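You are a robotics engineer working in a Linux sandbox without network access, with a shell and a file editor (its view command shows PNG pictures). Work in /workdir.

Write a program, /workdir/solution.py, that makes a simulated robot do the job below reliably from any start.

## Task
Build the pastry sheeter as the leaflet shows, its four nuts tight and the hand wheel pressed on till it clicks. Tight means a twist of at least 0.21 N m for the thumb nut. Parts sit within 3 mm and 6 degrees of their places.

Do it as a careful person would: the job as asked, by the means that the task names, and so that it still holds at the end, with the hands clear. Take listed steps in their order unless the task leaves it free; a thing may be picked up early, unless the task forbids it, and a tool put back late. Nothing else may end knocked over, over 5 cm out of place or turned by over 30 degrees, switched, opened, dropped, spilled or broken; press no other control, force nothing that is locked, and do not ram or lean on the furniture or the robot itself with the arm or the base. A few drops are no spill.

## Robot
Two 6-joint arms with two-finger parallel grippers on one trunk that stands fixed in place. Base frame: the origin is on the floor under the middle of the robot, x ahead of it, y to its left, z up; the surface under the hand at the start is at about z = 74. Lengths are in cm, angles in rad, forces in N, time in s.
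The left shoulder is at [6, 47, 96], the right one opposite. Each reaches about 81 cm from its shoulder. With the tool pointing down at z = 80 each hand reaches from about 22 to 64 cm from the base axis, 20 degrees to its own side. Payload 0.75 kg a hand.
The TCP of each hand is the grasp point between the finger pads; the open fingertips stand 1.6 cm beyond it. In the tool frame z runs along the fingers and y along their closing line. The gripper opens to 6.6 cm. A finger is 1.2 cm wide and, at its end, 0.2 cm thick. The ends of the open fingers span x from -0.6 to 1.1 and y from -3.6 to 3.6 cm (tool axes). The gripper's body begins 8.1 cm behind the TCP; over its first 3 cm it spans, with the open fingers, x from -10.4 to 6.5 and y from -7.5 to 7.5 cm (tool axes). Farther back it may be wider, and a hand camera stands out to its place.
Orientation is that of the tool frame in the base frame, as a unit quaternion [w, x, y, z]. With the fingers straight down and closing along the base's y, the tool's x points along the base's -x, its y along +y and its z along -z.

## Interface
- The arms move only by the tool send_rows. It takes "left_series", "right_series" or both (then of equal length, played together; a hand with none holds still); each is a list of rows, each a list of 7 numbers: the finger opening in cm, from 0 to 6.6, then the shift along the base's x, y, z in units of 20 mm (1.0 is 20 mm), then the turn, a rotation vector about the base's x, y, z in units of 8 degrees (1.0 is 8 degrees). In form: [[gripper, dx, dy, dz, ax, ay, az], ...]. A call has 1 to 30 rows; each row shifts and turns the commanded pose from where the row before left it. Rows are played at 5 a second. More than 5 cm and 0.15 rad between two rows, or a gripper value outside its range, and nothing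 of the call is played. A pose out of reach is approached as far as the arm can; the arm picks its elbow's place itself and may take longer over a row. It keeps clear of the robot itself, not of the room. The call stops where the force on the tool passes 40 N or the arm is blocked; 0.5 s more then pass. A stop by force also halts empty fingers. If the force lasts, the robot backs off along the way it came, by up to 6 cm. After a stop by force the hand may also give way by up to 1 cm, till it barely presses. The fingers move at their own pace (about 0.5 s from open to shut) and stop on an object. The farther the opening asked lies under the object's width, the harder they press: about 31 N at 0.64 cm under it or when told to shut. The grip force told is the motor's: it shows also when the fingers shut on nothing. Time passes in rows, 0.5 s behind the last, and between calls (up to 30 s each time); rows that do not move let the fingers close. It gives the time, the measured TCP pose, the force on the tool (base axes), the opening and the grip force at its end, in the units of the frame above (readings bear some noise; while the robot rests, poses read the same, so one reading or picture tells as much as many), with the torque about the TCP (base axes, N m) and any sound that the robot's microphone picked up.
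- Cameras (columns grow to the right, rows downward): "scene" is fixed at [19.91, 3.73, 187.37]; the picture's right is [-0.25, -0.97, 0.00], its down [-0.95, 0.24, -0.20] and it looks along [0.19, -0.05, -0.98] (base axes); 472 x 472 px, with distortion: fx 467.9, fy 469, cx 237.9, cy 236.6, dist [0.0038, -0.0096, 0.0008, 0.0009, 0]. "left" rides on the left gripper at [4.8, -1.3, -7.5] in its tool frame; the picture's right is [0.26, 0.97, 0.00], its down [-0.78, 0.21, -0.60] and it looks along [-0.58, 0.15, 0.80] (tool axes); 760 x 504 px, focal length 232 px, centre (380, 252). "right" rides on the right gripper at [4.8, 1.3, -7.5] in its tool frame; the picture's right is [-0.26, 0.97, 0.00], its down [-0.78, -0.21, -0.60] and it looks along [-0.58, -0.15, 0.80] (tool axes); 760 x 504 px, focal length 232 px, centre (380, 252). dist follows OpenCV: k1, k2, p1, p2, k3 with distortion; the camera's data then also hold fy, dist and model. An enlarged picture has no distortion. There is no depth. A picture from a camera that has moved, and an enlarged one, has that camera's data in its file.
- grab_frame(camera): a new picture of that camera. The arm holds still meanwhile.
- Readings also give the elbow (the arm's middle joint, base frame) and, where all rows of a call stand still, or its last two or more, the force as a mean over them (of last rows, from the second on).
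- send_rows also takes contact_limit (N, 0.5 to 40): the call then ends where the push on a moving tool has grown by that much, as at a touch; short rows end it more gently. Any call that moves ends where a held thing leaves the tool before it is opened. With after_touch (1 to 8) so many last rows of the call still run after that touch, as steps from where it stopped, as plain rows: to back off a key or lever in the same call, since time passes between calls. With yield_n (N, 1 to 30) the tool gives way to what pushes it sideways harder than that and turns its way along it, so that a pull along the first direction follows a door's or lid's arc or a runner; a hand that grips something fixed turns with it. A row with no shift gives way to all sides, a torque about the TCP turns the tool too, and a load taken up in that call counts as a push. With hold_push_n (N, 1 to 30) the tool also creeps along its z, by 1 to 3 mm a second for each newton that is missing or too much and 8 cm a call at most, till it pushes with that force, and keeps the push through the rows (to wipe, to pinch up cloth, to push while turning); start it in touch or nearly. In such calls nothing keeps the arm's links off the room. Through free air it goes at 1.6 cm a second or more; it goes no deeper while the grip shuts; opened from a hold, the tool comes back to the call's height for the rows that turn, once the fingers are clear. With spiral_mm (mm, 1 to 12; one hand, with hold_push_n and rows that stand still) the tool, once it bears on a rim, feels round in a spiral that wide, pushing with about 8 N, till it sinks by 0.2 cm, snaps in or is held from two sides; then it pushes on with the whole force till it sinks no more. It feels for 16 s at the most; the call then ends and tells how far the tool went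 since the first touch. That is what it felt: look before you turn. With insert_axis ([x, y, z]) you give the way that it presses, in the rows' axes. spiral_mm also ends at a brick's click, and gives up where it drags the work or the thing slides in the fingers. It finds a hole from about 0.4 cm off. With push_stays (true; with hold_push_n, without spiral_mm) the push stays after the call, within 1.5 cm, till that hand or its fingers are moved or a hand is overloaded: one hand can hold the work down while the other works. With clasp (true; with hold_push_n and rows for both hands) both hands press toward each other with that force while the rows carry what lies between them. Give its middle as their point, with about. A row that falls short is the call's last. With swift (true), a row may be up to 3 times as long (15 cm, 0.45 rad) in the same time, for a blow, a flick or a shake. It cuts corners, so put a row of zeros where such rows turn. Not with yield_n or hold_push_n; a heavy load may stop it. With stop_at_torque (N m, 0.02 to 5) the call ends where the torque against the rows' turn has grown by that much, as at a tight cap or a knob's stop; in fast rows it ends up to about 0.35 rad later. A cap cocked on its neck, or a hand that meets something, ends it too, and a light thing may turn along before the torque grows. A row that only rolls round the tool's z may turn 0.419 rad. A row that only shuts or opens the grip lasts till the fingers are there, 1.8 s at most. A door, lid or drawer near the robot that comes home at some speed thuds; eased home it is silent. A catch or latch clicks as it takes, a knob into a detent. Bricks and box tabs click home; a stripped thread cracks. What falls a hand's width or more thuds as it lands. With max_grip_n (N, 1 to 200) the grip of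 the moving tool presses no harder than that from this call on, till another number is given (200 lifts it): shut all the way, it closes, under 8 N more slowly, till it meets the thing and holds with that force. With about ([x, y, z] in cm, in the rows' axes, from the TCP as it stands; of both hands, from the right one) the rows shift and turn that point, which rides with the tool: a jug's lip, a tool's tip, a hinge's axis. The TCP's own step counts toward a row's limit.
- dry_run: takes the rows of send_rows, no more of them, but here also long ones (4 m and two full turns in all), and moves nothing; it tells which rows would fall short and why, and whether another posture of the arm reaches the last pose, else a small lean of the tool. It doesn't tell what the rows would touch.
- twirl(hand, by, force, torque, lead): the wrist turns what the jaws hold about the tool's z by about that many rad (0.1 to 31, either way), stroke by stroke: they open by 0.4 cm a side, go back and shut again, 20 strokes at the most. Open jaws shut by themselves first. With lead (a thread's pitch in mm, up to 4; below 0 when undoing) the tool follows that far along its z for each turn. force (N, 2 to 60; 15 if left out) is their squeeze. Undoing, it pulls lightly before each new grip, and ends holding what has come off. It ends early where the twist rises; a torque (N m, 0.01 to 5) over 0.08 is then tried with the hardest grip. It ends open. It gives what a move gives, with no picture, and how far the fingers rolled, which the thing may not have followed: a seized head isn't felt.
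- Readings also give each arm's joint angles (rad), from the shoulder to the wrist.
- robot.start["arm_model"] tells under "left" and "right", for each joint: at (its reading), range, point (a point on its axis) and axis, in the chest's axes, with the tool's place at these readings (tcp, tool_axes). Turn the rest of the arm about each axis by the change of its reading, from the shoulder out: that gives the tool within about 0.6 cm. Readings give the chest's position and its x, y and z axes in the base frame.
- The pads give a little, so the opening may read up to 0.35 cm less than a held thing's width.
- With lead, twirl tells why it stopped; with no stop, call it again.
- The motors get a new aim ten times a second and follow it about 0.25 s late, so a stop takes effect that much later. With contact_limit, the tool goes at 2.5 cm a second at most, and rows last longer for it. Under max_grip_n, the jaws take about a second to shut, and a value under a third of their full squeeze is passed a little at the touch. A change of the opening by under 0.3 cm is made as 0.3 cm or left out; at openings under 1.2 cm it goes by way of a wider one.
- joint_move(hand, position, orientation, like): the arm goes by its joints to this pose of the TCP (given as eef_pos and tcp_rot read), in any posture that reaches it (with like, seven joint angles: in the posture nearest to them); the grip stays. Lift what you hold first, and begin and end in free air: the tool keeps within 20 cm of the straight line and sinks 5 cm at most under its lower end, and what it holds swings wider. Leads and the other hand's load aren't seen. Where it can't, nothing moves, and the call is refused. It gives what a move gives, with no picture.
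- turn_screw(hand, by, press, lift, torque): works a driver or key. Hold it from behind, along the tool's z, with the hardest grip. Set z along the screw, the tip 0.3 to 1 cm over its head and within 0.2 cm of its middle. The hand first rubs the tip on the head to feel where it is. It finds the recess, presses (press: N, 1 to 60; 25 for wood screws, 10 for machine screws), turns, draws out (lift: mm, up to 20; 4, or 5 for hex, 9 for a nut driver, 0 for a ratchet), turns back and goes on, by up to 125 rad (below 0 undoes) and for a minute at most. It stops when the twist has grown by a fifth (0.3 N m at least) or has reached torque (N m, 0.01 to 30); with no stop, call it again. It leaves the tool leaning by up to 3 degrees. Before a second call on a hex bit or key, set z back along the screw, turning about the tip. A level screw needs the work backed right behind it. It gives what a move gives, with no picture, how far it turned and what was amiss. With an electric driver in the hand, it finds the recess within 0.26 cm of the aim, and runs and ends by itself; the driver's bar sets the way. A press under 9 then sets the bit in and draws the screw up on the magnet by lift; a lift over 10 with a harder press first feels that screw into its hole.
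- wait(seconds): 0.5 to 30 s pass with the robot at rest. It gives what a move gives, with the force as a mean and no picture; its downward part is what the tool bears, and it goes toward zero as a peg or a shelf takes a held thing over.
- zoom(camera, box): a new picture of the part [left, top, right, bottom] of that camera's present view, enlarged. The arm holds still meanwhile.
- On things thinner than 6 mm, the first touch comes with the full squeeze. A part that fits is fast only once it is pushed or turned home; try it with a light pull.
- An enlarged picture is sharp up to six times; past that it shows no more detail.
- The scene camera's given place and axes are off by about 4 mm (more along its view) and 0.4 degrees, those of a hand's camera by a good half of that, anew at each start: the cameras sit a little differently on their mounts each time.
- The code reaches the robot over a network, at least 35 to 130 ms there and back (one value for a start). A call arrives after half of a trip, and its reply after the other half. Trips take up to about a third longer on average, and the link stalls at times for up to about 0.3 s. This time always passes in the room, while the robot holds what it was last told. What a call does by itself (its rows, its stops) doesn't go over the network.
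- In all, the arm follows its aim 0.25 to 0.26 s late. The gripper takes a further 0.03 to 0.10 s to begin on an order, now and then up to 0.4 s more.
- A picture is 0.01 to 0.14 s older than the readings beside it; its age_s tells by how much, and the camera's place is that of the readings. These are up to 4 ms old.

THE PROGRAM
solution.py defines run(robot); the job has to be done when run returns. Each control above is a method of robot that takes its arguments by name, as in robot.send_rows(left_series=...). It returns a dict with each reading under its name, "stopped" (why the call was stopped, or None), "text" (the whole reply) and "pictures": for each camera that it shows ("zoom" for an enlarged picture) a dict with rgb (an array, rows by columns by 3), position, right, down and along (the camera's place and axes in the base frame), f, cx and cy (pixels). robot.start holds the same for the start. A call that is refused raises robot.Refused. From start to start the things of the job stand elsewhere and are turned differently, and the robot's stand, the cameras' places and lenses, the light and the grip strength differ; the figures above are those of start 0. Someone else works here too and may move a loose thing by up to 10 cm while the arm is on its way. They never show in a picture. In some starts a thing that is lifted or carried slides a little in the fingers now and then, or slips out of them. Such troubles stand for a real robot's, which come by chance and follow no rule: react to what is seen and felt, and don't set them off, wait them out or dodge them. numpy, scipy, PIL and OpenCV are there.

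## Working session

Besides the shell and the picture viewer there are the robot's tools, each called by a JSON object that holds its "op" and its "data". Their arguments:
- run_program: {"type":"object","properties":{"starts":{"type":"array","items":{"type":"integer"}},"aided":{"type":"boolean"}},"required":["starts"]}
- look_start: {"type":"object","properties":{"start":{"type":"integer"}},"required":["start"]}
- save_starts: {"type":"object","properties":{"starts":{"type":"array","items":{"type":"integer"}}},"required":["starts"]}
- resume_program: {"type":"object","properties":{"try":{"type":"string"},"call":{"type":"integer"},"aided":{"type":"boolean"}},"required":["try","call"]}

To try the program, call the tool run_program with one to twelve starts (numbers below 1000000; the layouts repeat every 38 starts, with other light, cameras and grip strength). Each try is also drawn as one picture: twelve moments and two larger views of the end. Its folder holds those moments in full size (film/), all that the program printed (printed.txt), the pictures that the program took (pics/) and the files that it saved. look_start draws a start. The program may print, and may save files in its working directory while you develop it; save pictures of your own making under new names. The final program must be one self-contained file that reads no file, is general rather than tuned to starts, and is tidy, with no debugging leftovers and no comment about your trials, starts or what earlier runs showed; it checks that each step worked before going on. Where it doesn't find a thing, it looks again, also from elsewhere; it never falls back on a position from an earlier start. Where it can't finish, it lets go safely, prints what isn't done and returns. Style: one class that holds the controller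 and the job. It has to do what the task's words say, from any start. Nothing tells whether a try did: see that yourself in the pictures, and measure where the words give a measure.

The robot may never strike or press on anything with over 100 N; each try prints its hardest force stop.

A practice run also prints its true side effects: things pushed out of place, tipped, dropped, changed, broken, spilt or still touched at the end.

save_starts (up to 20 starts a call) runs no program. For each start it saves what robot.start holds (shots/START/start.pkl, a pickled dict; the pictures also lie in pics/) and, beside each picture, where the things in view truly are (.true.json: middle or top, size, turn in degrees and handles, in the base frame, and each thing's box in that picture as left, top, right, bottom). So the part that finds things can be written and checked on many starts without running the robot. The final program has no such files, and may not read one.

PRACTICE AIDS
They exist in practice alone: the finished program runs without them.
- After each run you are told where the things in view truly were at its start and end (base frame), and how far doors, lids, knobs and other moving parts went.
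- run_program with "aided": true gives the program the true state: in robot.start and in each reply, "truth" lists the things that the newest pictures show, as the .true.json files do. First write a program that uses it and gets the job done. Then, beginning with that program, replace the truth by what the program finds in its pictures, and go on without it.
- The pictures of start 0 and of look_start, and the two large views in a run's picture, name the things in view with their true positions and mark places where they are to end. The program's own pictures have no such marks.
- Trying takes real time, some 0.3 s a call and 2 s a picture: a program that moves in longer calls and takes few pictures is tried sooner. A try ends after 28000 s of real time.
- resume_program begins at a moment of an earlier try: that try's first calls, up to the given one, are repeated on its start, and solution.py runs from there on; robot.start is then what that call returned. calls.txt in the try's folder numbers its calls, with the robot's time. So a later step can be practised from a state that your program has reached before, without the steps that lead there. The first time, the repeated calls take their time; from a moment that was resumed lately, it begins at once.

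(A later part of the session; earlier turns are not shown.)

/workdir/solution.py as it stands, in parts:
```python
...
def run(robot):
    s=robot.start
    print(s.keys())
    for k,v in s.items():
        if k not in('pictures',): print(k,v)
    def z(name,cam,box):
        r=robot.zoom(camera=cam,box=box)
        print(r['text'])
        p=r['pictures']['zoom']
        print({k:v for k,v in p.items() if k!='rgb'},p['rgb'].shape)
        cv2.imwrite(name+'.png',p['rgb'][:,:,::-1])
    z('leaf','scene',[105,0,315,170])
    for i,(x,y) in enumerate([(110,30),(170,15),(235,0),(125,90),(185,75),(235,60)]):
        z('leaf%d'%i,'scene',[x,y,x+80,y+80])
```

View /workdir/pics/a.png

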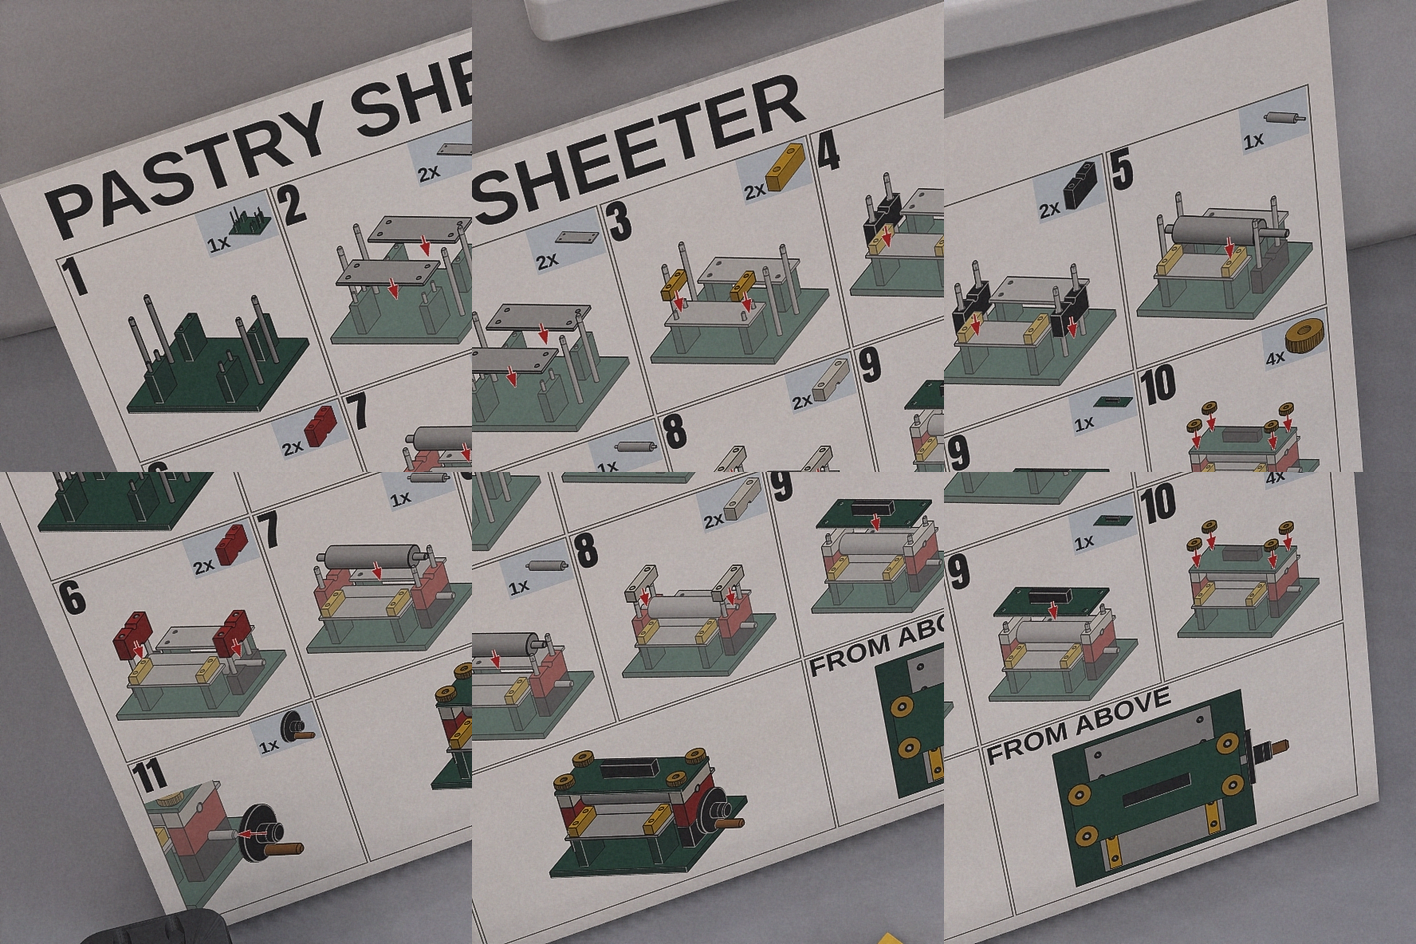

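View /workdir/pics/b.png

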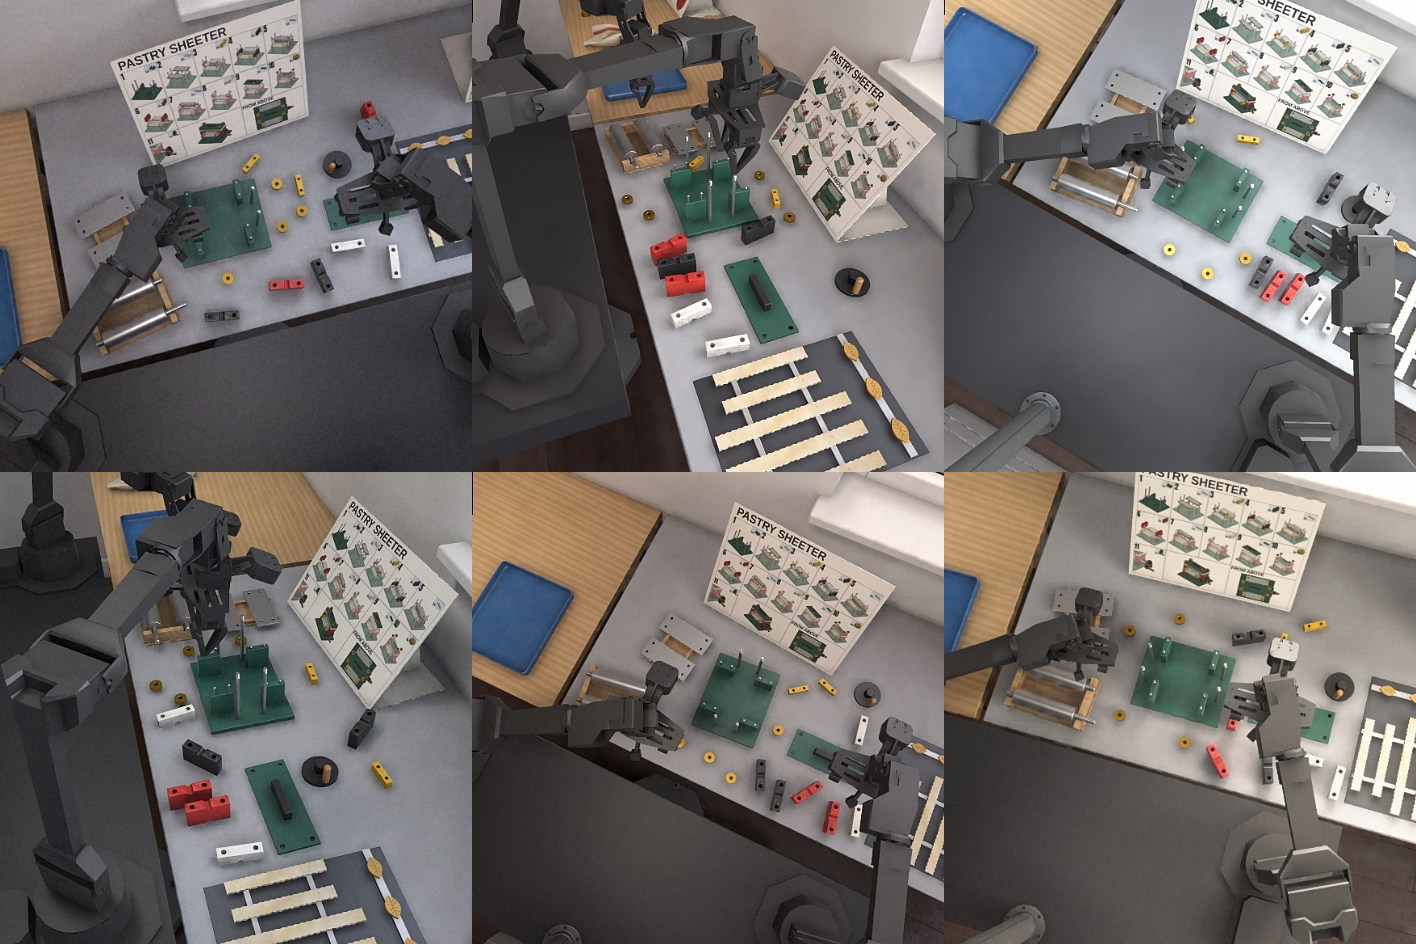

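View /workdir/runs/002_start0/film.png

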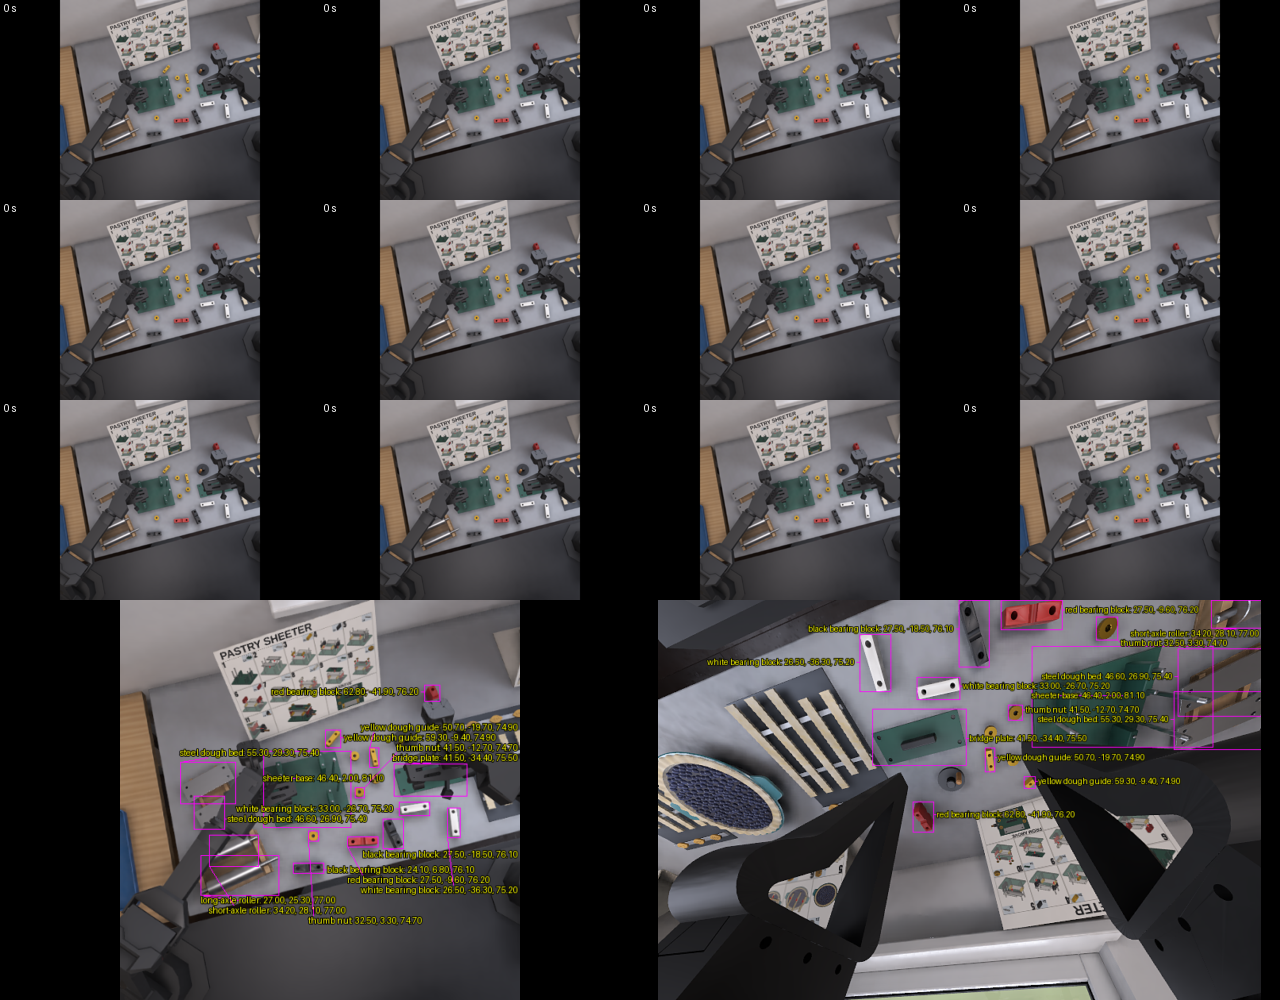

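```bash
cd /workdir; cat > /tmp/l.py <<'E'
import json,pickle,numpy as np,collections
for i in range(20):
    s=pickle.load(open(f'shots/{i}/start.pkl','rb'))
    T={}
    for c in ['scene','left','right']:
        for t in json.load(open(f'shots/{i}/pics/000_{c}.true.json'))['things']:
            T[(t['name'],tuple(t['centre']))]=t
    p=s['pictures']['scene']
    print(i,'cam',p['position'],p['along'],round(p['f']),p['rgb'].shape,'L',s['left_eef_pos'],'R',s['right_eef_pos'],s['chest position'], round(s['pictures']['left']['f']))
    if i<4 or True:
        print('   ','; '.join('%s %.0f,%.0f,%.1f y%.0f'%(''.join(w[0] for w in k[0].replace('-',' ').split()),*k[1],t['yaw']) for k,t in sorted(T.items())))
    for k,t in T.items():
        if k[0] not in globals().setdefault('seen',{}) or t['size'] not in seen[k[0]]: seen.setdefault(k[0],[]).append(t['size'])
print(seen)
E
python3 /tmp/l.py
```

```text
0 cam [ 19.91   3.73 187.37] [ 0.1907 -0.0483 -0.9805] 468 (472, 472, 3) L [40.07, 11.91, 96.78] R [34.57, -23.53, 109.27] [-0.01, -0.01, 95.98] 232
    bbb 24,7,76.1 y170; bbb 28,-18,76.1 y99; bp 42,-34,75.5 y-91; lar 27,25,77.0 y-170; rbb 28,-10,76.2 y170; rbb 63,-42,76.2 y-84; sb 46,2,81.1 y-90; sar 34,28,77.0 y-170; sdb 47,27,75.4 y-75; sdb 55,29,75.4 y-75; tn 32,3,74.7 y-97; tn 42,-13,74.7 y-153; wbb 26,-36,75.2 y-101; wbb 33,-27,75.2 y-5; ydg 51,-20,74.9 y-93; ydg 59,-9,74.9 y37
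1 cam [ 20.55 -90.   147.55] [ 0.2208  0.6574 -0.7205] 436 (472, 472, 3) L [35.08, 4.68, 96.09] R [43.46, -33.64, 103.42] [0.01, 0.02, 96.0] 232
    bbb 33,-32,76.1 y-94; bbb 54,-28,76.1 y102; bp 47,-44,75.5 y-90; lar 31,14,77.0 y-174; rbb 33,-27,76.2 y-75; rbb 34,-37,76.2 y-98; sb 47,-12,81.1 y-90; sar 38,16,77.0 y-174; sdb 47,15,75.4 y-87; sdb 56,15,75.4 y-87; tn 28,-6,74.7 y-89; tn 63,-8,74.7 y150; wbb 33,-44,75.2 y-80; wbb 37,-53,75.2 y-97; ydg 48,2,74.9 y-53; ydg 63,-18,74.9 y-15
2 cam [ 17.4  -14.49 182.67] [ 0.1042  0.0577 -0.9929] 438 (472, 472, 3) L [35.33, 1.86, 98.3] R [33.51, -32.08, 107.45] [0.0, 0.01, 96.0] 232
    bbb 30,-28,76.1 y90; bbb 57,-34,76.1 y87; bp 42,-36,75.5 y-90; lar 27,16,77.0 y-172; rbb 29,-32,76.2 y-97; rbb 30,-37,76.2 y-96; sb 42,-8,81.1 y-90; sar 35,19,77.0 y-172; sdb 47,21,75.4 y-85; sdb 56,21,75.4 y-85; tn 24,-6,74.7 y-180; tn 43,9,74.7 y109; wbb 29,-43,75.2 y-98; wbb 29,-48,75.2 y-86; ydg 57,7,74.9 y149; ydg 58,-10,74.9 y21
3 cam [ 16.77 -94.83 171.81] [ 0.1726  0.6869 -0.706 ] 631 (472, 472, 3) L [33.17, 12.34, 98.79] R [30.74, -17.65, 108.49] [-0.0, 0.01, 96.01] 232
    bbb 30,-15,76.1 y43; bbb 63,-16,76.1 y131; bp 42,-29,75.5 y92; lar 27,32,77.0 y179; rbb 26,-24,76.2 y-90; rbb 28,-28,76.2 y-90; sb 42,2,81.1 y-90; sar 35,33,77.0 y179; sdb 46,30,75.4 y-91; sdb 54,30,75.4 y-91; tn 24,8,74.7 y-50; tn 34,18,74.7 y-55; wbb 27,-2,75.2 y98; wbb 31,-37,75.2 y-95; ydg 59,3,74.9 y175; ydg 62,-28,74.9 y-173
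4 cam [ 21.9  -17.32 186.48] [ 0.2021  0.0955 -0.9747] 418 (472, 472, 3) L [29.02, 0.56, 104.5] R [37.76, -41.17, 101.12] [-0.0, -0.0, 95.99] 232
    bbb 31,-32,76.1 y-80; bbb 33,-26,76.1 y-69; bp 46,-40,75.5 y-90; lar 32,16,77.0 y-172; rbb 31,-46,76.2 y100; rbb 34,-38,76.2 y-123; sb 50,-12,81.1 y-176; sar 40,19,77.0 y-172; sdb 52,11,75.4 y-99; sdb 61,9,75.4 y-99; tn 32,-3,74.7 y-32; tn 46,-25,74.7 y177; wbb 34,-52,75.2 y-77; wbb 56,-45,75.2 y-82; ydg 59,-26,74.9 y37; ydg 63,-33,74.9 y161
5 cam [  6.35 -26.57 217.19] [ 0.2009  0.0557 -0.978 ] 600 (472, 472, 3) L [35.32, 2.36, 96.07] R [30.5, -35.49, 108.84] [0.0, -0.01, 96.0] 232
    bbb 27,-42,76.1 y-73; bbb 57,-30,76.1 y-155; bp 40,-45,75.5 y-90; lar 27,11,77.0 y177; rbb 25,-30,76.2 y132; rbb 37,-32,76.2 y-89; sb 42,-18,81.1 y-90; sar 34,12,77.0 y177; sdb 46,11,75.4 y-80; sdb 54,12,75.4 y-80; tn 30,-5,74.7 y128; tn 51,-1,74.7 y69; wbb 28,-59,75.2 y-93; wbb 31,-50,75.2 y179; ydg 58,-38,74.9 y85; ydg 64,-45,74.9 y27
6 cam [  7.67  27.13 180.52] [ 0.2303 -0.2721 -0.9343] 415 (472, 472, 3) L [34.1, 9.63, 102.22] R [29.96, -18.96, 108.83] [-0.01, -0.0, 96.01] 232
    bbb 26,-12,76.1 y-89; bbb 28,-21,76.1 y-91; bp 40,-26,75.5 y-90; lar 26,27,77.0 y177; rbb 28,-29,76.2 y-112; rbb 51,-17,76.2 y-13; sb 42,2,81.1 y-90; sar 34,28,77.0 y177; sdb 44,33,75.4 y-104; sdb 53,31,75.4 y-104; tn 29,9,74.7 y-139; tn 58,0,74.7 y-154; wbb 26,-36,75.2 y-79; wbb 51,-37,75.2 y-97; ydg 56,17,74.9 y-38; ydg 60,-19,74.9 y-49
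7 cam [ 25.84  -4.62 180.91] [ 0.1117  0.0579 -0.9921] 396 (472, 472, 3) L [27.69, 8.76, 107.18] R [34.62, -23.58, 107.54] [0.01, 0.0, 96.0] 232
    bbb 32,-18,76.1 y-96; bbb 35,-26,76.1 y-70; bp 46,-30,75.5 y-90; lar 33,25,77.0 y-172; rbb 35,-33,76.2 y-79; rbb 46,-13,76.2 y-101; sb 49,2,81.1 y87; sar 40,27,77.0 y-172; sdb 52,23,75.4 y-82; sdb 61,24,75.4 y-82; tn 30,1,74.7 y96; tn 35,5,74.7 y52; wbb 33,-38,75.2 y-91; wbb 39,-44,75.2 y-85; ydg 54,-27,74.9 y-148; ydg 56,-15,74.9 y160
8 cam [ 14.89 -10.21 182.75] [ 0.1647  0.0608 -0.9845] 447 (472, 472, 3) L [32.68, 13.66, 104.2] R [27.01, -10.64, 106.04] [-0.0, -0.01, 96.0] 232
    bbb 28,-23,76.1 y-87; bbb 56,-5,76.1 y37; bp 40,-32,75.5 y-81; lar 27,23,77.0 y-171; rbb 27,-28,76.2 y-87; rbb 28,-18,76.2 y102; sb 41,-2,81.1 y-90; sar 34,25,77.0 y-171; sdb 47,26,75.4 y-79; sdb 56,28,75.4 y-79; tn 24,-4,74.7 y30; tn 46,14,74.7 y-51; wbb 28,-43,75.2 y-81; wbb 28,-37,75.2 y-76; ydg 52,-21,74.9 y175; ydg 57,-23,74.9 y-153
9 cam [ 22.82  44.03 166.37] [ 0.1405 -0.5283 -0.8374] 457 (472, 472, 3) L [35.28, 2.94, 96.56] R [35.82, -28.47, 107.0] [-0.0, -0.02, 95.99] 232
    bbb 32,-27,76.1 y-110; bbb 33,-37,76.1 y-113; bp 44,-39,75.5 y-88; lar 30,16,77.0 y180; rbb 31,-14,76.2 y78; rbb 65,-38,76.2 y-170; sb 52,-15,81.1 y-3; sar 38,18,77.0 y180; sdb 50,11,75.4 y-53; sdb 57,16,75.4 y-53; tn 37,-8,74.7 y84; tn 38,1,74.7 y142; wbb 33,-54,75.2 y-80; wbb 33,-48,75.2 y-85; ydg 60,-38,74.9 y174; ydg 61,-28,74.9 y-112
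10 cam [ -2.48  19.83 210.42] [ 0.2832 -0.2015 -0.9377] 555 (472, 472, 3) L [26.96, 10.76, 107.69] R [31.49, -16.27, 103.72] [-0.01, -0.01, 96.0] 232
    bbb 31,-21,76.1 y-112; bbb 56,-22,76.1 y-126; bp 45,-34,75.5 y-92; lar 30,26,77.0 y-175; rbb 34,-27,76.2 y-72; rbb 34,-33,76.2 y-79; sb 49,-3,81.1 y-93; sar 37,28,77.0 y-175; sdb 47,29,75.4 y-90; sdb 56,29,75.4 y-90; tn 50,14,74.7 y131; tn 62,10,74.7 y-93; wbb 32,-43,75.2 y-83; wbb 34,-38,75.2 y-90; ydg 61,-14,74.9 y-9; ydg 72,-27,74.9 y149
11 cam [ 24.01  15.55 180.91] [ 0.1309 -0.1682 -0.977 ] 400 (472, 472, 3) L [34.06, 9.57, 102.8] R [37.32, -18.88, 101.44] [0.0, 0.01, 96.0] 232
    bbb 34,-19,76.1 y-98; bbb 46,-13,76.1 y-87; bp 45,-28,75.5 y-85; lar 32,29,77.0 y-178; rbb 33,-13,76.2 y-96; rbb 34,-26,76.2 y-110; sb 47,2,81.1 y-91; sar 40,30,77.0 y-178; sdb 51,34,75.4 y-104; sdb 60,32,75.4 y-104; tn 30,3,74.7 y147; tn 47,21,74.7 y-178; wbb 31,-38,75.2 y-80; wbb 33,-33,75.2 y-86; ydg 62,-6,74.9 y102; ydg 64,-23,74.9 y172
12 cam [ 18.61   7.93 179.93] [ 0.1523 -0.2084 -0.9661] 420 (472, 472, 3) L [28.77, -2.93, 96.19] R [37.02, -46.61, 104.13] [0.01, 0.0, 96.0] 232
    bbb 30,-38,76.1 y-77; bbb 34,-34,76.1 y-96; bp 42,-48,75.5 y-90; lar 27,12,77.0 y-178; rbb 26,-43,76.2 y-85; rbb 52,-41,76.2 y127; sb 42,-16,81.1 y-87; sar 34,14,77.0 y-178; sdb 44,12,75.4 y-99; sdb 52,10,75.4 y-99; tn 26,-12,74.7 y-107; tn 56,-7,74.7 y-14; wbb 28,-57,75.2 y-74; wbb 31,-51,75.2 y-81; ydg 51,-33,74.9 y-119; ydg 57,-28,74.9 y-165
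13 cam [ 18.48 -16.38 181.28] [ 0.0865  0.1004 -0.9912] 381 (472, 472, 3) L [34.59, 7.48, 100.13] R [40.17, -33.38, 108.62] [-0.0, 0.0, 95.99] 232
    bbb 26,-21,76.1 y-25; bbb 39,-26,76.1 y-92; bp 39,-40,75.5 y-94; lar 26,19,77.0 y-170; rbb 28,-36,76.2 y-92; rbb 29,-32,76.2 y-81; sb 43,-8,81.1 y-87; sar 34,22,77.0 y-170; sdb 44,18,75.4 y-78; sdb 53,20,75.4 y-78; tn 25,-7,74.7 y93; tn 58,-8,74.7 y148; wbb 27,-42,75.2 y-103; wbb 29,-49,75.2 y-92; ydg 47,-25,74.9 y-172; ydg 54,-24,74.9 y-175
14 cam [ 15.36  13.01 186.04] [ 0.1163 -0.1219 -0.9857] 447 (472, 472, 3) L [32.95, 13.02, 99.79] R [37.44, -18.58, 101.3] [0.01, -0.01, 96.0] 232
    bbb 26,-12,76.1 y-66; bbb 28,-18,76.1 y-90; bp 41,-22,75.5 y-92; lar 27,32,77.0 y-176; rbb 27,-22,76.2 y-79; rbb 28,-28,76.2 y-90; sb 42,3,81.1 y-87; sar 35,34,77.0 y-176; sdb 45,34,75.4 y-92; sdb 54,33,75.4 y-92; tn 28,12,74.7 y152; tn 53,18,74.7 y-82; wbb 28,-33,75.2 y-93; wbb 30,-37,75.2 y-93; ydg 49,-15,74.9 y15; ydg 53,-13,74.9 y-177
15 cam [ 20.37  17.19 182.85] [ 0.0918 -0.1649 -0.982 ] 390 (472, 472, 3) L [32.0, 15.25, 106.52] R [37.99, -17.34, 99.29] [-0.02, 0.0, 96.0] 232
    bbb 27,-18,76.1 y-91; bbb 29,-14,76.1 y-93; bp 40,-26,75.5 y-84; lar 28,29,77.0 y-180; rbb 26,-28,76.2 y-82; rbb 28,-23,76.2 y-87; sb 46,-0,81.1 y-87; sar 36,30,77.0 y-180; sdb 45,24,75.4 y-93; sdb 54,23,75.4 y-93; tn 24,6,74.7 y-102; tn 29,-8,74.7 y-150; wbb 26,-33,75.2 y-88; wbb 28,-37,75.2 y-88; ydg 52,-20,74.9 y32; ydg 57,-27,74.9 y143
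16 cam [ 12.82   5.43 188.64] [ 0.2508 -0.0057 -0.968 ] 467 (472, 472, 3) L [27.14, 10.41, 107.47] R [32.38, -14.41, 102.44] [0.0, 0.0, 95.99] 232
    bbb 31,-13,76.1 y-98; bbb 32,-8,76.1 y-76; bp 45,-20,75.5 y-86; lar 31,36,77.0 y173; rbb 31,-25,76.2 y-91; rbb 33,-18,76.2 y-96; sb 47,8,81.1 y-90; sar 39,37,77.0 y173; sdb 52,30,75.4 y-97; sdb 61,29,75.4 y-97; tn 29,4,74.7 y-147; tn 34,-1,74.7 y1; wbb 32,-30,75.2 y79; wbb 56,-14,75.2 y-60; ydg 63,6,74.9 y143; ydg 67,-33,74.9 y78
17 cam [ 21.17  16.7  181.53] [ 0.1044 -0.1828 -0.9776] 392 (472, 472, 3) L [34.17, 9.31, 99.89] R [31.15, -16.86, 106.52] [0.01, -0.01, 96.0] 232
    bbb 27,-18,76.1 y-83; bbb 31,-13,76.1 y103; bp 40,-29,75.5 y-87; lar 26,26,77.0 y-176; rbb 28,-28,76.2 y-86; rbb 28,-23,76.2 y-98; sb 49,2,81.1 y96; sar 33,28,77.0 y-176; sdb 46,31,75.4 y-90; sdb 55,31,75.4 y-90; tn 28,9,74.7 y27; tn 32,3,74.7 y-72; wbb 28,-33,75.2 y-94; wbb 28,-38,75.2 y-74; ydg 33,-4,74.9 y-46; ydg 52,-34,74.9 y-136
18 cam [ 19.79  29.82 178.84] [ 0.1108 -0.2391 -0.9647] 411 (472, 472, 3) L [36.08, 21.16, 101.46] R [34.3, -8.85, 103.99] [0.0, -0.01, 95.99] 232
    bbb 27,-12,76.1 y-103; bbb 28,-18,76.1 y-86; bp 40,-26,75.5 y-82; lar 26,30,77.0 y-180; rbb 27,-23,76.2 y-88; rbb 28,-27,76.2 y-93; sb 42,4,81.1 y-92; sar 33,31,77.0 y-180; sdb 46,34,75.4 y-88; sdb 55,34,75.4 y-88; tn 28,12,74.7 y73; tn 36,-12,74.7 y-99; wbb 27,-34,75.2 y-107; wbb 50,-18,75.2 y20; ydg 55,21,74.9 y-174; ydg 56,-1,74.9 y-2
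19 cam [ 14.06  28.36 182.78] [ 0.1455 -0.3079 -0.9402] 467 (472, 472, 3) L [34.65, 7.18, 96.18] R [31.82, -15.56, 103.0] [-0.02, 0.01, 95.99] 232
    bbb 27,-15,76.1 y-61; bbb 28,-40,76.1 y-9; bp 39,-25,75.5 y90; lar 28,27,77.0 y178; rbb 28,-31,76.2 y-109; rbb 28,-24,76.2 y-54; sb 42,-2,81.1 y-90; sar 36,28,77.0 y178; sdb 44,24,75.4 y-78; sdb 53,25,75.4 y-78; tn 27,11,74.7 y-45; tn 42,12,74.7 y115; wbb 37,-41,75.2 y-23; wbb 56,-19,75.2 y-176; ydg 46,-39,74.9 y-61; ydg 50,-24,74.9 y179
{'sheeter base': [[22.0, 18.0, 14.3]], 'black bearing block': [[2.0, 8.0, 4.2]], 'red bearing block': [[2.0, 8.0, 4.4]], 'white bearing block': [[2.0, 8.0, 2.4]], 'long-axle roller': [[4.0, 4.0, 22.6]], 'short-axle roller': [[4.0, 4.0, 19.6]], 'steel dough bed': [[14.8, 5.8, 0.5]], 'yellow dough guide': [[1.4, 5.4, 1.8]], 'bridge plate': [[20.0, 8.0, 3.0]], 'thumb nut': [[2.8, 2.8, 1.5]]}
```

```bash
cd /workdir; cat > solution.py <<'E'
import numpy as np, cv2, pickle, time, os
from scipy.spatial.transform import Rotation as Rot
def q2R(q): return Rot.from_quat([q[1],q[2],q[3],q[0]]).as_matrix()
def down(yaw): return Rot.from_euler('z',yaw,degrees=True).as_matrix()@np.diag([-1.,1,-1])
def run(robot):
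    print(os.getcwd(), os.cpu_count())
    st={'r':robot.start}
    def pose(h): return np.array(st['r'][h+'_eef_pos']),q2R(st['r'][h+'_tcp_rot'])
    def send(h,rows,**k):
        t=time.time()
        r=robot.send_rows(**{h+'_series':rows},**k); st['r']=r
        print('%.1fs'%(time.time()-t),r['clock'],r['stopped'],r[h+'_eef_pos'],r[h+'_tcp_rot'],r[h+'_wrist_force'],list(r['pictures']))
        return r
    def go(h,p,R):
        p0,R0=pose(h); d=np.array(p)-p0; w=Rot.from_matrix(R@R0.T).as_rotvec()
        n=int(max(np.linalg.norm(d)/3,np.linalg.norm(w)/0.13))+1
        print('go',h,p)
        return send(h,[[6.6,*(d/n/2),*(np.degrees(w)/n/8)]]*n)
    def z(cam,box):
        t=time.time()
        r=robot.zoom(camera=cam,box=box); print('zoom %.1f'%(time.time()-t),r['text'],list(r.keys()))
    def g(cam):
        t=time.time()
        r=robot.grab_frame(camera=cam); print('grab %.1f'%(time.time()-t),r['text'],list(r.keys()))
    r=go('left',[25,45,105],down(0)); print(r['text'])
    for i in range(2): send('left',[[6.6,0,0,0,0,0,0]])
    go('right',[42,-2,100],down(0))
    for i in range(2): send('right',[[6.6,0,0,0,0,0,0]])
    g('right'); g('scene')
    z('right',[190,0,570,252])
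    for ax in range(3):
      for sg in (1,-1):
        for i in range(6):
            row=[6.6,0,0,0,0,0,0]; row[1+ax]=0.05*sg
            send('right',[row])
E
```

```text
(no output)
```

{"op": "run_program", "data": {"starts": [0]}}

```text
start 0: the program ran to its end; ended at 37 s after 45 calls; force stops 0; side effects: none; picture: runs/003_start0/film.png
truly, at the start (base frame, cm): sheeter base middle [46.4, 2.0, 81.1], turned -90.0 degrees; black bearing block middle [24.1, 6.8, 76.1], turned 170.0 degrees; black bearing block middle [27.5, -18.5, 76.1], turned 99.0 degrees; red bearing block middle [27.5, -9.6, 76.2], turned 170.0 degrees; red bearing block middle [62.8, -41.9, 76.2], turned -84.0 degrees; white bearing block middle [33.0, -26.7, 75.2], turned -5.0 degrees; white bearing block middle [26.5, -36.3, 75.2], turned -101.0 degrees; long-axle roller middle [27.0, 25.3, 77.0], turned -170.0 degrees; short-axle roller middle [34.2, 28.1, 77.0], turned -170.0 degrees; steel dough bed middle [46.6, 26.9, 75.4], turned -75.0 degrees; yellow dough guide middle [59.3, -9.4, 74.9], turned 37.0 degrees; steel dough bed middle [55.3, 29.3, 75.4], turned -75.0 degrees; yellow dough guide middle [50.7, -19.7, 74.9], turned -93.0 degrees; bridge plate middle [41.5, -34.4, 75.5], turned -91.0 degrees; thumb nut middle [32.5, 3.3, 74.7], turned -97.0 degrees; thumb nut middle [41.5, -12.7, 74.7], turned -153.0 degrees
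truly, at the end (base frame, cm): sheeter base middle [46.4, 2.0, 81.1], turned -90.0 degrees; black bearing block middle [24.1, 6.8, 76.1], turned 170.0 degrees; black bearing block middle [27.5, -18.5, 76.1], turned 99.0 degrees; red bearing block middle [27.5, -9.6, 76.2], turned 170.0 degrees; red bearing block middle [62.8, -41.9, 76.2], turned -84.0 degrees; white bearing block middle [33.0, -26.7, 75.2], turned -5.0 degrees; white bearing block middle [26.5, -36.3, 75.2], turned -101.0 degrees; long-axle roller middle [27.0, 25.3, 77.0], turned -170.0 degrees; short-axle roller middle [34.2, 28.1, 77.0], turned -170.0 degrees; steel dough bed middle [46.6, 26.9, 75.4], turned -75.0 degrees; yellow dough guide middle [59.3, -9.4, 74.9], turned 37.0 degrees; steel dough bed middle [55.3, 29.3, 75.4], turned -75.0 degrees; yellow dough guide middle [50.7, -19.7, 74.9], turned -93.0 degrees; bridge plate middle [41.5, -34.4, 75.5], turned -91.0 degrees; thumb nut middle [32.5, 3.3, 74.7], turned -97.0 degrees; thumb nut middle [41.5, -12.7, 74.7], turned -153.0 degrees
 []
0.9s 14.8 None [41.39, -4.31, 98.53] [-0.011, 0.001, 1.0, -0.015] [0.1, -0.8, -6.7] []
0.6s 15.5 None [41.39, -4.31, 98.55] [-0.011, 0.001, 1.0, -0.015] [-0.8, -0.4, -6.6] []
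0.6s 16.3 None [41.39, -4.31, 98.56] [-0.011, 0.001, 1.0, -0.015] [0.0, -0.9, -6.3] []
0.8s 17.2 None [41.29, -4.38, 98.63] [-0.011, 0.001, 1.0, -0.015] [15.7, 17.7, 2.9] []
0.6s 18.0 None [41.26, -4.38, 98.63] [-0.011, 0.0, 1.0, -0.014] [17.0, 18.5, 3.7] []
0.7s 18.7 None [41.22, -4.32, 99.08] [-0.009, 0.0, 1.0, -0.011] [-3.6, -4.7, -7.0] []
0.7s 19.4 None [41.15, -4.23, 99.81] [-0.004, 0.0, 1.0, -0.006] [-5.1, -6.9, -3.6] []
1.0s 20.4 None [41.09, -4.18, 100.38] [-0.001, 0.0, 1.0, -0.002] [-7.7, -9.2, -2.5] []
0.8s 21.4 None [41.01, -4.15, 100.6] [0.001, 0.0, 1.0, 0.0] [-5.4, -7.0, -1.1] []
0.6s 22.1 None [41.01, -4.14, 100.61] [0.001, 0.0, 1.0, 0.0] [-7.1, -8.9, -1.6] []
0.7s 22.8 None [41.01, -4.14, 100.61] [0.001, 0.0, 1.0, 0.0] [-6.8, -10.3, -3.0] []
0.6s 23.6 None [41.05, -4.1, 99.54] [-0.005, 0.0, 1.0, -0.008] [7.6, 7.4, 2.0] []
0.7s 24.4 None [41.02, -4.16, 98.47] [-0.011, 0.0, 1.0, -0.015] [15.1, 17.3, 1.8] []
0.7s 25.3 None [40.98, -4.23, 98.53] [-0.01, 0.0, 1.0, -0.014] [18.3, 22.8, 5.0] []
0.8s 26.0 None [40.91, -4.29, 98.56] [-0.011, 0.0, 1.0, -0.015] [19.9, 24.1, 5.7] []
0.6s 26.9 None [40.86, -4.37, 98.64] [-0.011, 0.0, 1.0, -0.014] [20.0, 25.2, 5.6] []
0.6s 27.6 None [40.8, -4.42, 98.66] [-0.011, 0.0, 1.0, -0.014] [21.2, 26.7, 7.0] []
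0.6s 28.4 None [40.85, -4.44, 98.67] [-0.011, 0.001, 1.0, -0.014] [0.0, 0.1, -6.3] []
0.6s 29.1 None [40.88, -4.48, 98.95] [-0.01, 0.001, 1.0, -0.013] [-5.7, -6.3, -9.0] []
0.6s 29.9 None [40.93, -4.45, 99.95] [-0.004, 0.001, 1.0, -0.007] [-11.3, -11.8, -7.3] []
0.6s 30.6 None [40.91, -4.46, 99.99] [-0.005, 0.001, 1.0, -0.007] [-10.3, -10.9, -7.3] []
0.9s 31.4 None [40.9, -4.5, 100.08] [-0.005, 0.001, 1.0, -0.007] [-10.3, -10.5, -8.1] []
0.6s 32.1 None [40.89, -4.51, 101.01] [-0.001, 0.001, 1.0, -0.002] [-11.7, -14.8, -6.2] []
0.5s 32.9 None [40.88, -4.5, 100.33] [-0.004, 0.001, 1.0, -0.005] [9.6, 12.9, 5.3] []
0.6s 33.6 None [40.89, -4.5, 100.07] [-0.004, 0.001, 1.0, -0.007] [12.4, 16.0, 6.1] []
0.6s 34.4 None [40.9, -4.48, 99.98] [-0.005, 0.001, 1.0, -0.007] [3.8, 4.0, 1.8] []
0.7s 35.2 None [40.91, -4.47, 99.63] [-0.006, 0.001, 1.0, -0.009] [13.9, 17.6, 6.0] []
0.6s 36.0 None [40.88, -4.48, 99.34] [-0.008, 0.001, 1.0, -0.01] [17.0, 20.7, 7.2] []
0.8s 36.7 None [40.91, -4.46, 98.58] [-0.01, 0.001, 1.0, -0.014] [21.1, 26.2, 7.5] []
```

```bash
cd /workdir; d=$(ls -d runs/*|tail -1); echo $d; cat $d/printed.txt; ls $d/pics; head $d/calls.txt
```

```text
runs/003_start0
/workdir/runs/003_start0 2
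go left [25, 45, 105]
2.0s 3.2 None [25.32, 45.0, 105.61] [-0.002, 0.0, 1.0, -0.006] [9.4, -1.3, 4.3] []
clock: 3.2
left_eef_pos: [25.32, 45.0, 105.61]
left_tcp_rot: [-0.002, 0.0, 1.0, -0.006]
left_wrist_force: [9.4, -1.3, 4.3]
left_wrist_torque: [0.07, -0.37, 0.01]
left_grip_width: 6.6
left_gripper_force: 0.1
left_joint angles: [0.091, -0.548, 0.0, 2.089, 0.012, 1.602, 0.091]
left_elbow: [-4.5, 47.99, 124.7]
right_eef_pos: [34.56, -23.51, 109.27]
right_tcp_rot: [-0.003, 0.0, 1.0, -0.004]
right_wrist_force: [-1.5, 0.0, -0.1]
right_wrist_torque: [-0.13, 0.05, -0.03]
right_grip_width: 6.6
right_gripper_force: 0.1
right_joint angles: [0.688, 0.049, 0.0, 1.403, 0.0, 1.702, 0.688]
right_elbow: [11.71, -42.3, 125.7]
left joints allow a turn about the tool's z of: [3.142, -2.967]
chest position: [-0.01, -0.01, 95.98]
chest axes: [[1.0, 0.0, 0.0], [0.0, 1.0, 0.0], [0.0, 0.0, 1.0]]
0.5s 3.9 None [25.22, 45.11, 105.58] [-0.001, -0.002, 1.0, -0.006] [10.6, -2.2, 5.3] []
0.5s 4.7 None [25.22, 45.11, 105.58] [-0.001, -0.002, 1.0, -0.006] [10.6, -1.6, 5.2] []
go right [42, -2, 100]
2.2s 7.1 None [41.25, -4.34, 100.67] [0.001, 0.001, 1.0, 0.0] [-3.6, -6.3, 0.0] []
1.0s 7.8 None [41.25, -4.34, 100.67] [0.0, 0.001, 1.0, 0.0] [-0.9, -3.9, 0.8] []
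0.6s 8.6 None [41.25, -4.34, 100.67] [0.0, 0.001, 1.0, 0.0] [-2.1, -3.9, 1.8] []
grab 0.7 taken ['stopped', 'text', 'taken', 'pictures']
grab 0.5 taken ['stopped', 'text', 'taken', 'pictures']
zoom 0.6 2.00 times; it has an f, cx and cy of its own ['stopped', 'text', '2.00 times; it has an f, cx and cy of its own', 'pictures']
0.6s 9.5 None [41.25, -4.34, 100.67] [0.0, 0.001, 1.0, 0.0] [-2.3, -3.3, 0.9] []
0.5s 10.3 None [41.25, -4.33, 100.58] [0.0, 0.001, 1.0, -0.001] [0.6, 0.7, 2.6] []
0.5s 11.0 None [41.25, -4.33, 100.58] [0.0, 0.001, 1.0, -0.001] [0.9, -0.2, 2.7] []
0.6s 11.8 None [41.28, -4.28, 100.31] [-0.002, 0.001, 1.0, -0.003] [0.8, 1.6, 3.3] []
0.6s 12.5 None [41.28, -4.31, 99.94] [-0.003, 0.001, 1.0, -0.005] [1.2, 2.3, 0.6] []
0.6s 13.3 None [41.35, -4.32, 99.77] [-0.004, 0.001, 1.0, -0.006] [2.6, 2.8, 1.1] []
0.6s 14.0 None [41.42, -4.29, 98.9] [-0.01, 0.001, 1.0, -0.012] [5.0, 7.0, -1.6] []
0.9s 14.8 None [41.39, -4.31, 98.53] [-0.011, 0.001, 1.0, -0.015] [0.1, -0.8, -6.7] []
0.6s 15.5 None [41.39, -4.31, 98.55] [-0.011, 0.001, 1.0, -0.015] [-0.8, -0.4, -6.6] []
0.6s 16.3 None [41.39, -4.31, 98.56] [-0.011, 0.001, 1.0, -0.015] [0.0, -0.9, -6.3] []
0.8s 17.2 None [41.29, -4.38, 98.63] [-0.011, 0.001, 1.0, -0.015] [15.7, 17.7, 2.9] []
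0.6s 18.0 None [41.26, -4.38, 98.63] [-0.011, 0.0, 1.0, -0.014] [17.0, 18.5, 3.7] []
0.7s 18.7 None [41.22, -4.32, 99.08] [-0.009, 0.0, 1.0, -0.011] [-3.6, -4.7, -7.0] []
0.7s 19.4 None [41.15, -4.23, 99.81] [-0.004, 0.0, 1.0, -0.006] [-5.1, -6.9, -3.6] []
1.0s 20.4 None [41.09, -4.18, 100.38] [-0.001, 0.0, 1.0, -0.002] [-7.7, -9.2, -2.5] []
0.8s 21.4 None [41.01, -4.15, 100.6] [0.001, 0.0, 1.0, 0.0] [-5.4, -7.0, -1.1] []
0.6s 22.1 None [41.01, -4.14, 100.61] [0.001, 0.0, 1.0, 0.0] [-7.1, -8.9, -1.6] []
0.7s 22.8 None [41.01, -4.14, 100.61] [0.001, 0.0, 1.0, 0.0] [-6.8, -10.3, -3.0] []
0.6s 23.6 None [41.05, -4.1, 99.54] [-0.005, 0.0, 1.0, -0.008] [7.6, 7.4, 2.0] []
0.7s 24.4 None [41.02, -4.16, 98.47] [-0.011, 0.0, 1.0, -0.015] [15.1, 17.3, 1.8] []
0.7s 25.3 None [40.98, -4.23, 98.53] [-0.01, 0.0, 1.0, -0.014] [18.3, 22.8, 5.0] []
0.8s 26.0 None [40.91, -4.29, 98.56] [-0.011, 0.0, 1.0, -0.015] [19.9, 24.1, 5.7] []
0.6s 26.9 None [40.86, -4.37, 98.64] [-0.011, 0.0, 1.0, -0.014] [20.0, 25.2, 5.6] []
0.6s 27.6 None [40.8, -4.42, 98.66] [-0.011, 0.0, 1.0, -0.014] [21.2, 26.7, 7.0] []
0.6s 28.4 None [40.85, -4.44, 98.67] [-0.011, 0.001, 1.0, -0.014] [0.0, 0.1, -6.3] []
0.6s 29.1 None [40.88, -4.48, 98.95] [-0.01, 0.001, 1.0, -0.013] [-5.7, -6.3, -9.0] []
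0.6s 29.9 None [40.93, -4.45, 99.95] [-0.004, 0.001, 1.0, -0.007] [-11.3, -11.8, -7.3] []
0.6s 30.6 None [40.91, -4.46, 99.99] [-0.005, 0.001, 1.0, -0.007] [-10.3, -10.9, -7.3] []
0.9s 31.4 None [40.9, -4.5, 100.08] [-0.005, 0.001, 1.0, -0.007] [-10.3, -10.5, -8.1] []
0.6s 32.1 None [40.89, -4.51, 101.01] [-0.001, 0.001, 1.0, -0.002] [-11.7, -14.8, -6.2] []
0.5s 32.9 None [40.88, -4.5, 100.33] [-0.004, 0.001, 1.0, -0.005] [9.6, 12.9, 5.3] []
0.6s 33.6 None [40.89, -4.5, 100.07] [-0.004, 0.001, 1.0, -0.007] [12.4, 16.0, 6.1] []
0.6s 34.4 None [40.9, -4.48, 99.98] [-0.005, 0.001, 1.0, -0.007] [3.8, 4.0, 1.8] []
0.7s 35.2 None [40.91, -4.47, 99.63] [-0.006, 0.001, 1.0, -0.009] [13.9, 17.6, 6.0] []
0.6s 36.0 None [40.88, -4.48, 99.34] [-0.008, 0.001, 1.0, -0.01] [17.0, 20.7, 7.2] []
0.8s 36.7 None [40.91, -4.46, 98.58] [-0.01, 0.001, 1.0, -0.014] [21.1, 26.2, 7.5] []
000_left.json
000_left.png
000_right.json
000_right.png
000_scene.json
000_scene.png
008_right.json
008_right.png
009_scene.json
009_scene.png
010_zoom.json
010_zoom.png
1 3.2 s send_rows
2 3.9 s send_rows
3 4.7 s send_rows
4 7.1 s send_rows
5 7.8 s send_rows
6 8.6 s send_rows
7 8.7 s grab_frame
8 8.7 s grab_frame
9 8.8 s zoom
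10 9.5 s send_rows
```

View /workdir/runs/003_start0/pics/008_right.png

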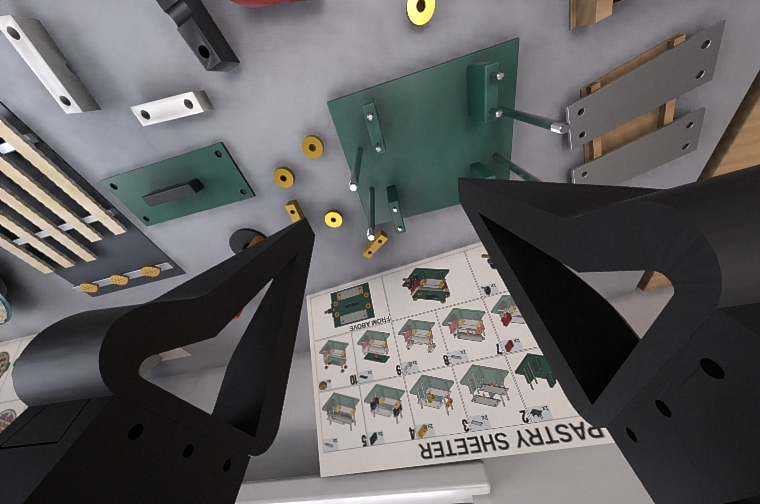

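View /workdir/runs/003_start0/pics/010_zoom.png

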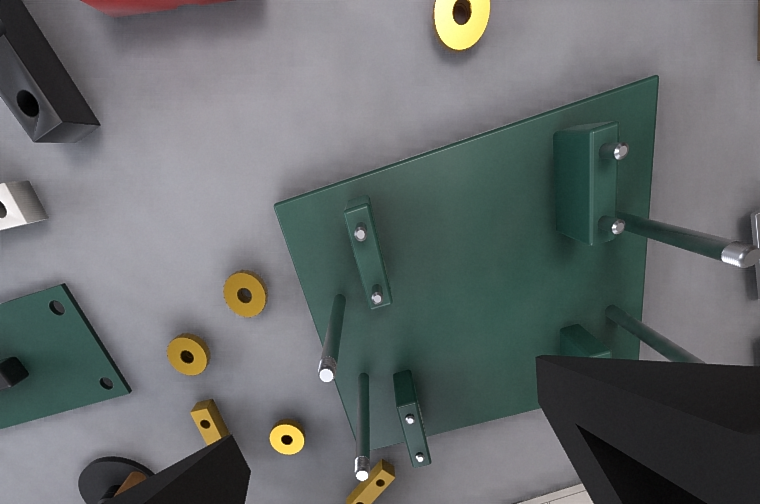

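```bash
cd /workdir; cat > solution.py <<'E'
import numpy as np, cv2, pickle, time, os
from scipy.spatial.transform import Rotation as Rot
np.set_printoptions(precision=2,suppress=True,linewidth=200)
def q2R(q): return Rot.from_quat([q[1],q[2],q[3],q[0]]).as_matrix()
def down(yaw): return Rot.from_euler('z',yaw,degrees=True).as_matrix()@np.diag([-1.,1,-1])
def run(robot):
    st={'r':robot.start}
    def pose(h): return np.array(st['r'][h+'_eef_pos']),q2R(st['r'][h+'_tcp_rot'])
    cmd={h:pose(h) for h in('left','right')}
    def send(h,rows,**k):
        r=robot.send_rows(**{h+'_series':rows},**k); st['r']=r
        p,R=cmd[h]
        for w in rows:
            p=p+2*np.array(w[1:4]); R=Rot.from_rotvec(np.radians(8*np.array(w[4:7]))).as_matrix()@R
        cmd[h]=(p,R); pm,Rm=pose(h)
        print(r['clock'],r['stopped'],'cmd',p,'err',pm-p,np.degrees(Rot.from_matrix(Rm@R.T).as_rotvec()),'F',r[h+'_wrist_force'],r[h+'_joint angles'])
        return r
    def go(h,p,R):
        p0,R0=cmd[h]; d=np.array(p)-p0; w=Rot.from_matrix(R@R0.T).as_rotvec()
        n=int(max(np.linalg.norm(d)/3,np.linalg.norm(w)/0.13))+1
        return send(h,[[6.6,*(d/n/2),*(np.degrees(w)/n/8)]]*n)
    h='right'
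    go('right',[35,-15,92],down(0))
    for i in range(2): send('right',[[6.6,0,0,0,0,0,0]])
    for ax in range(3):
      for sg in (1,-1):
        for i in range(6):
            row=[6.6,0,0,0,0,0,0]; row[1+ax]=0.05*sg
            send('right',[row])
    for ax in range(3):
      for sg in (1,-1):
        for i in range(2):
            row=[6.6,0,0,0,0,0,0]; row[1+ax]=0.5*sg
            send('right',[row])
    for ax in range(3):
      for sg in (1,-1):
        for i in range(2):
            row=[6.6,0,0,0,0,0,0]; row[4+ax]=0.25*sg
            send('right',[row])
E
```

```text
(no output)
```

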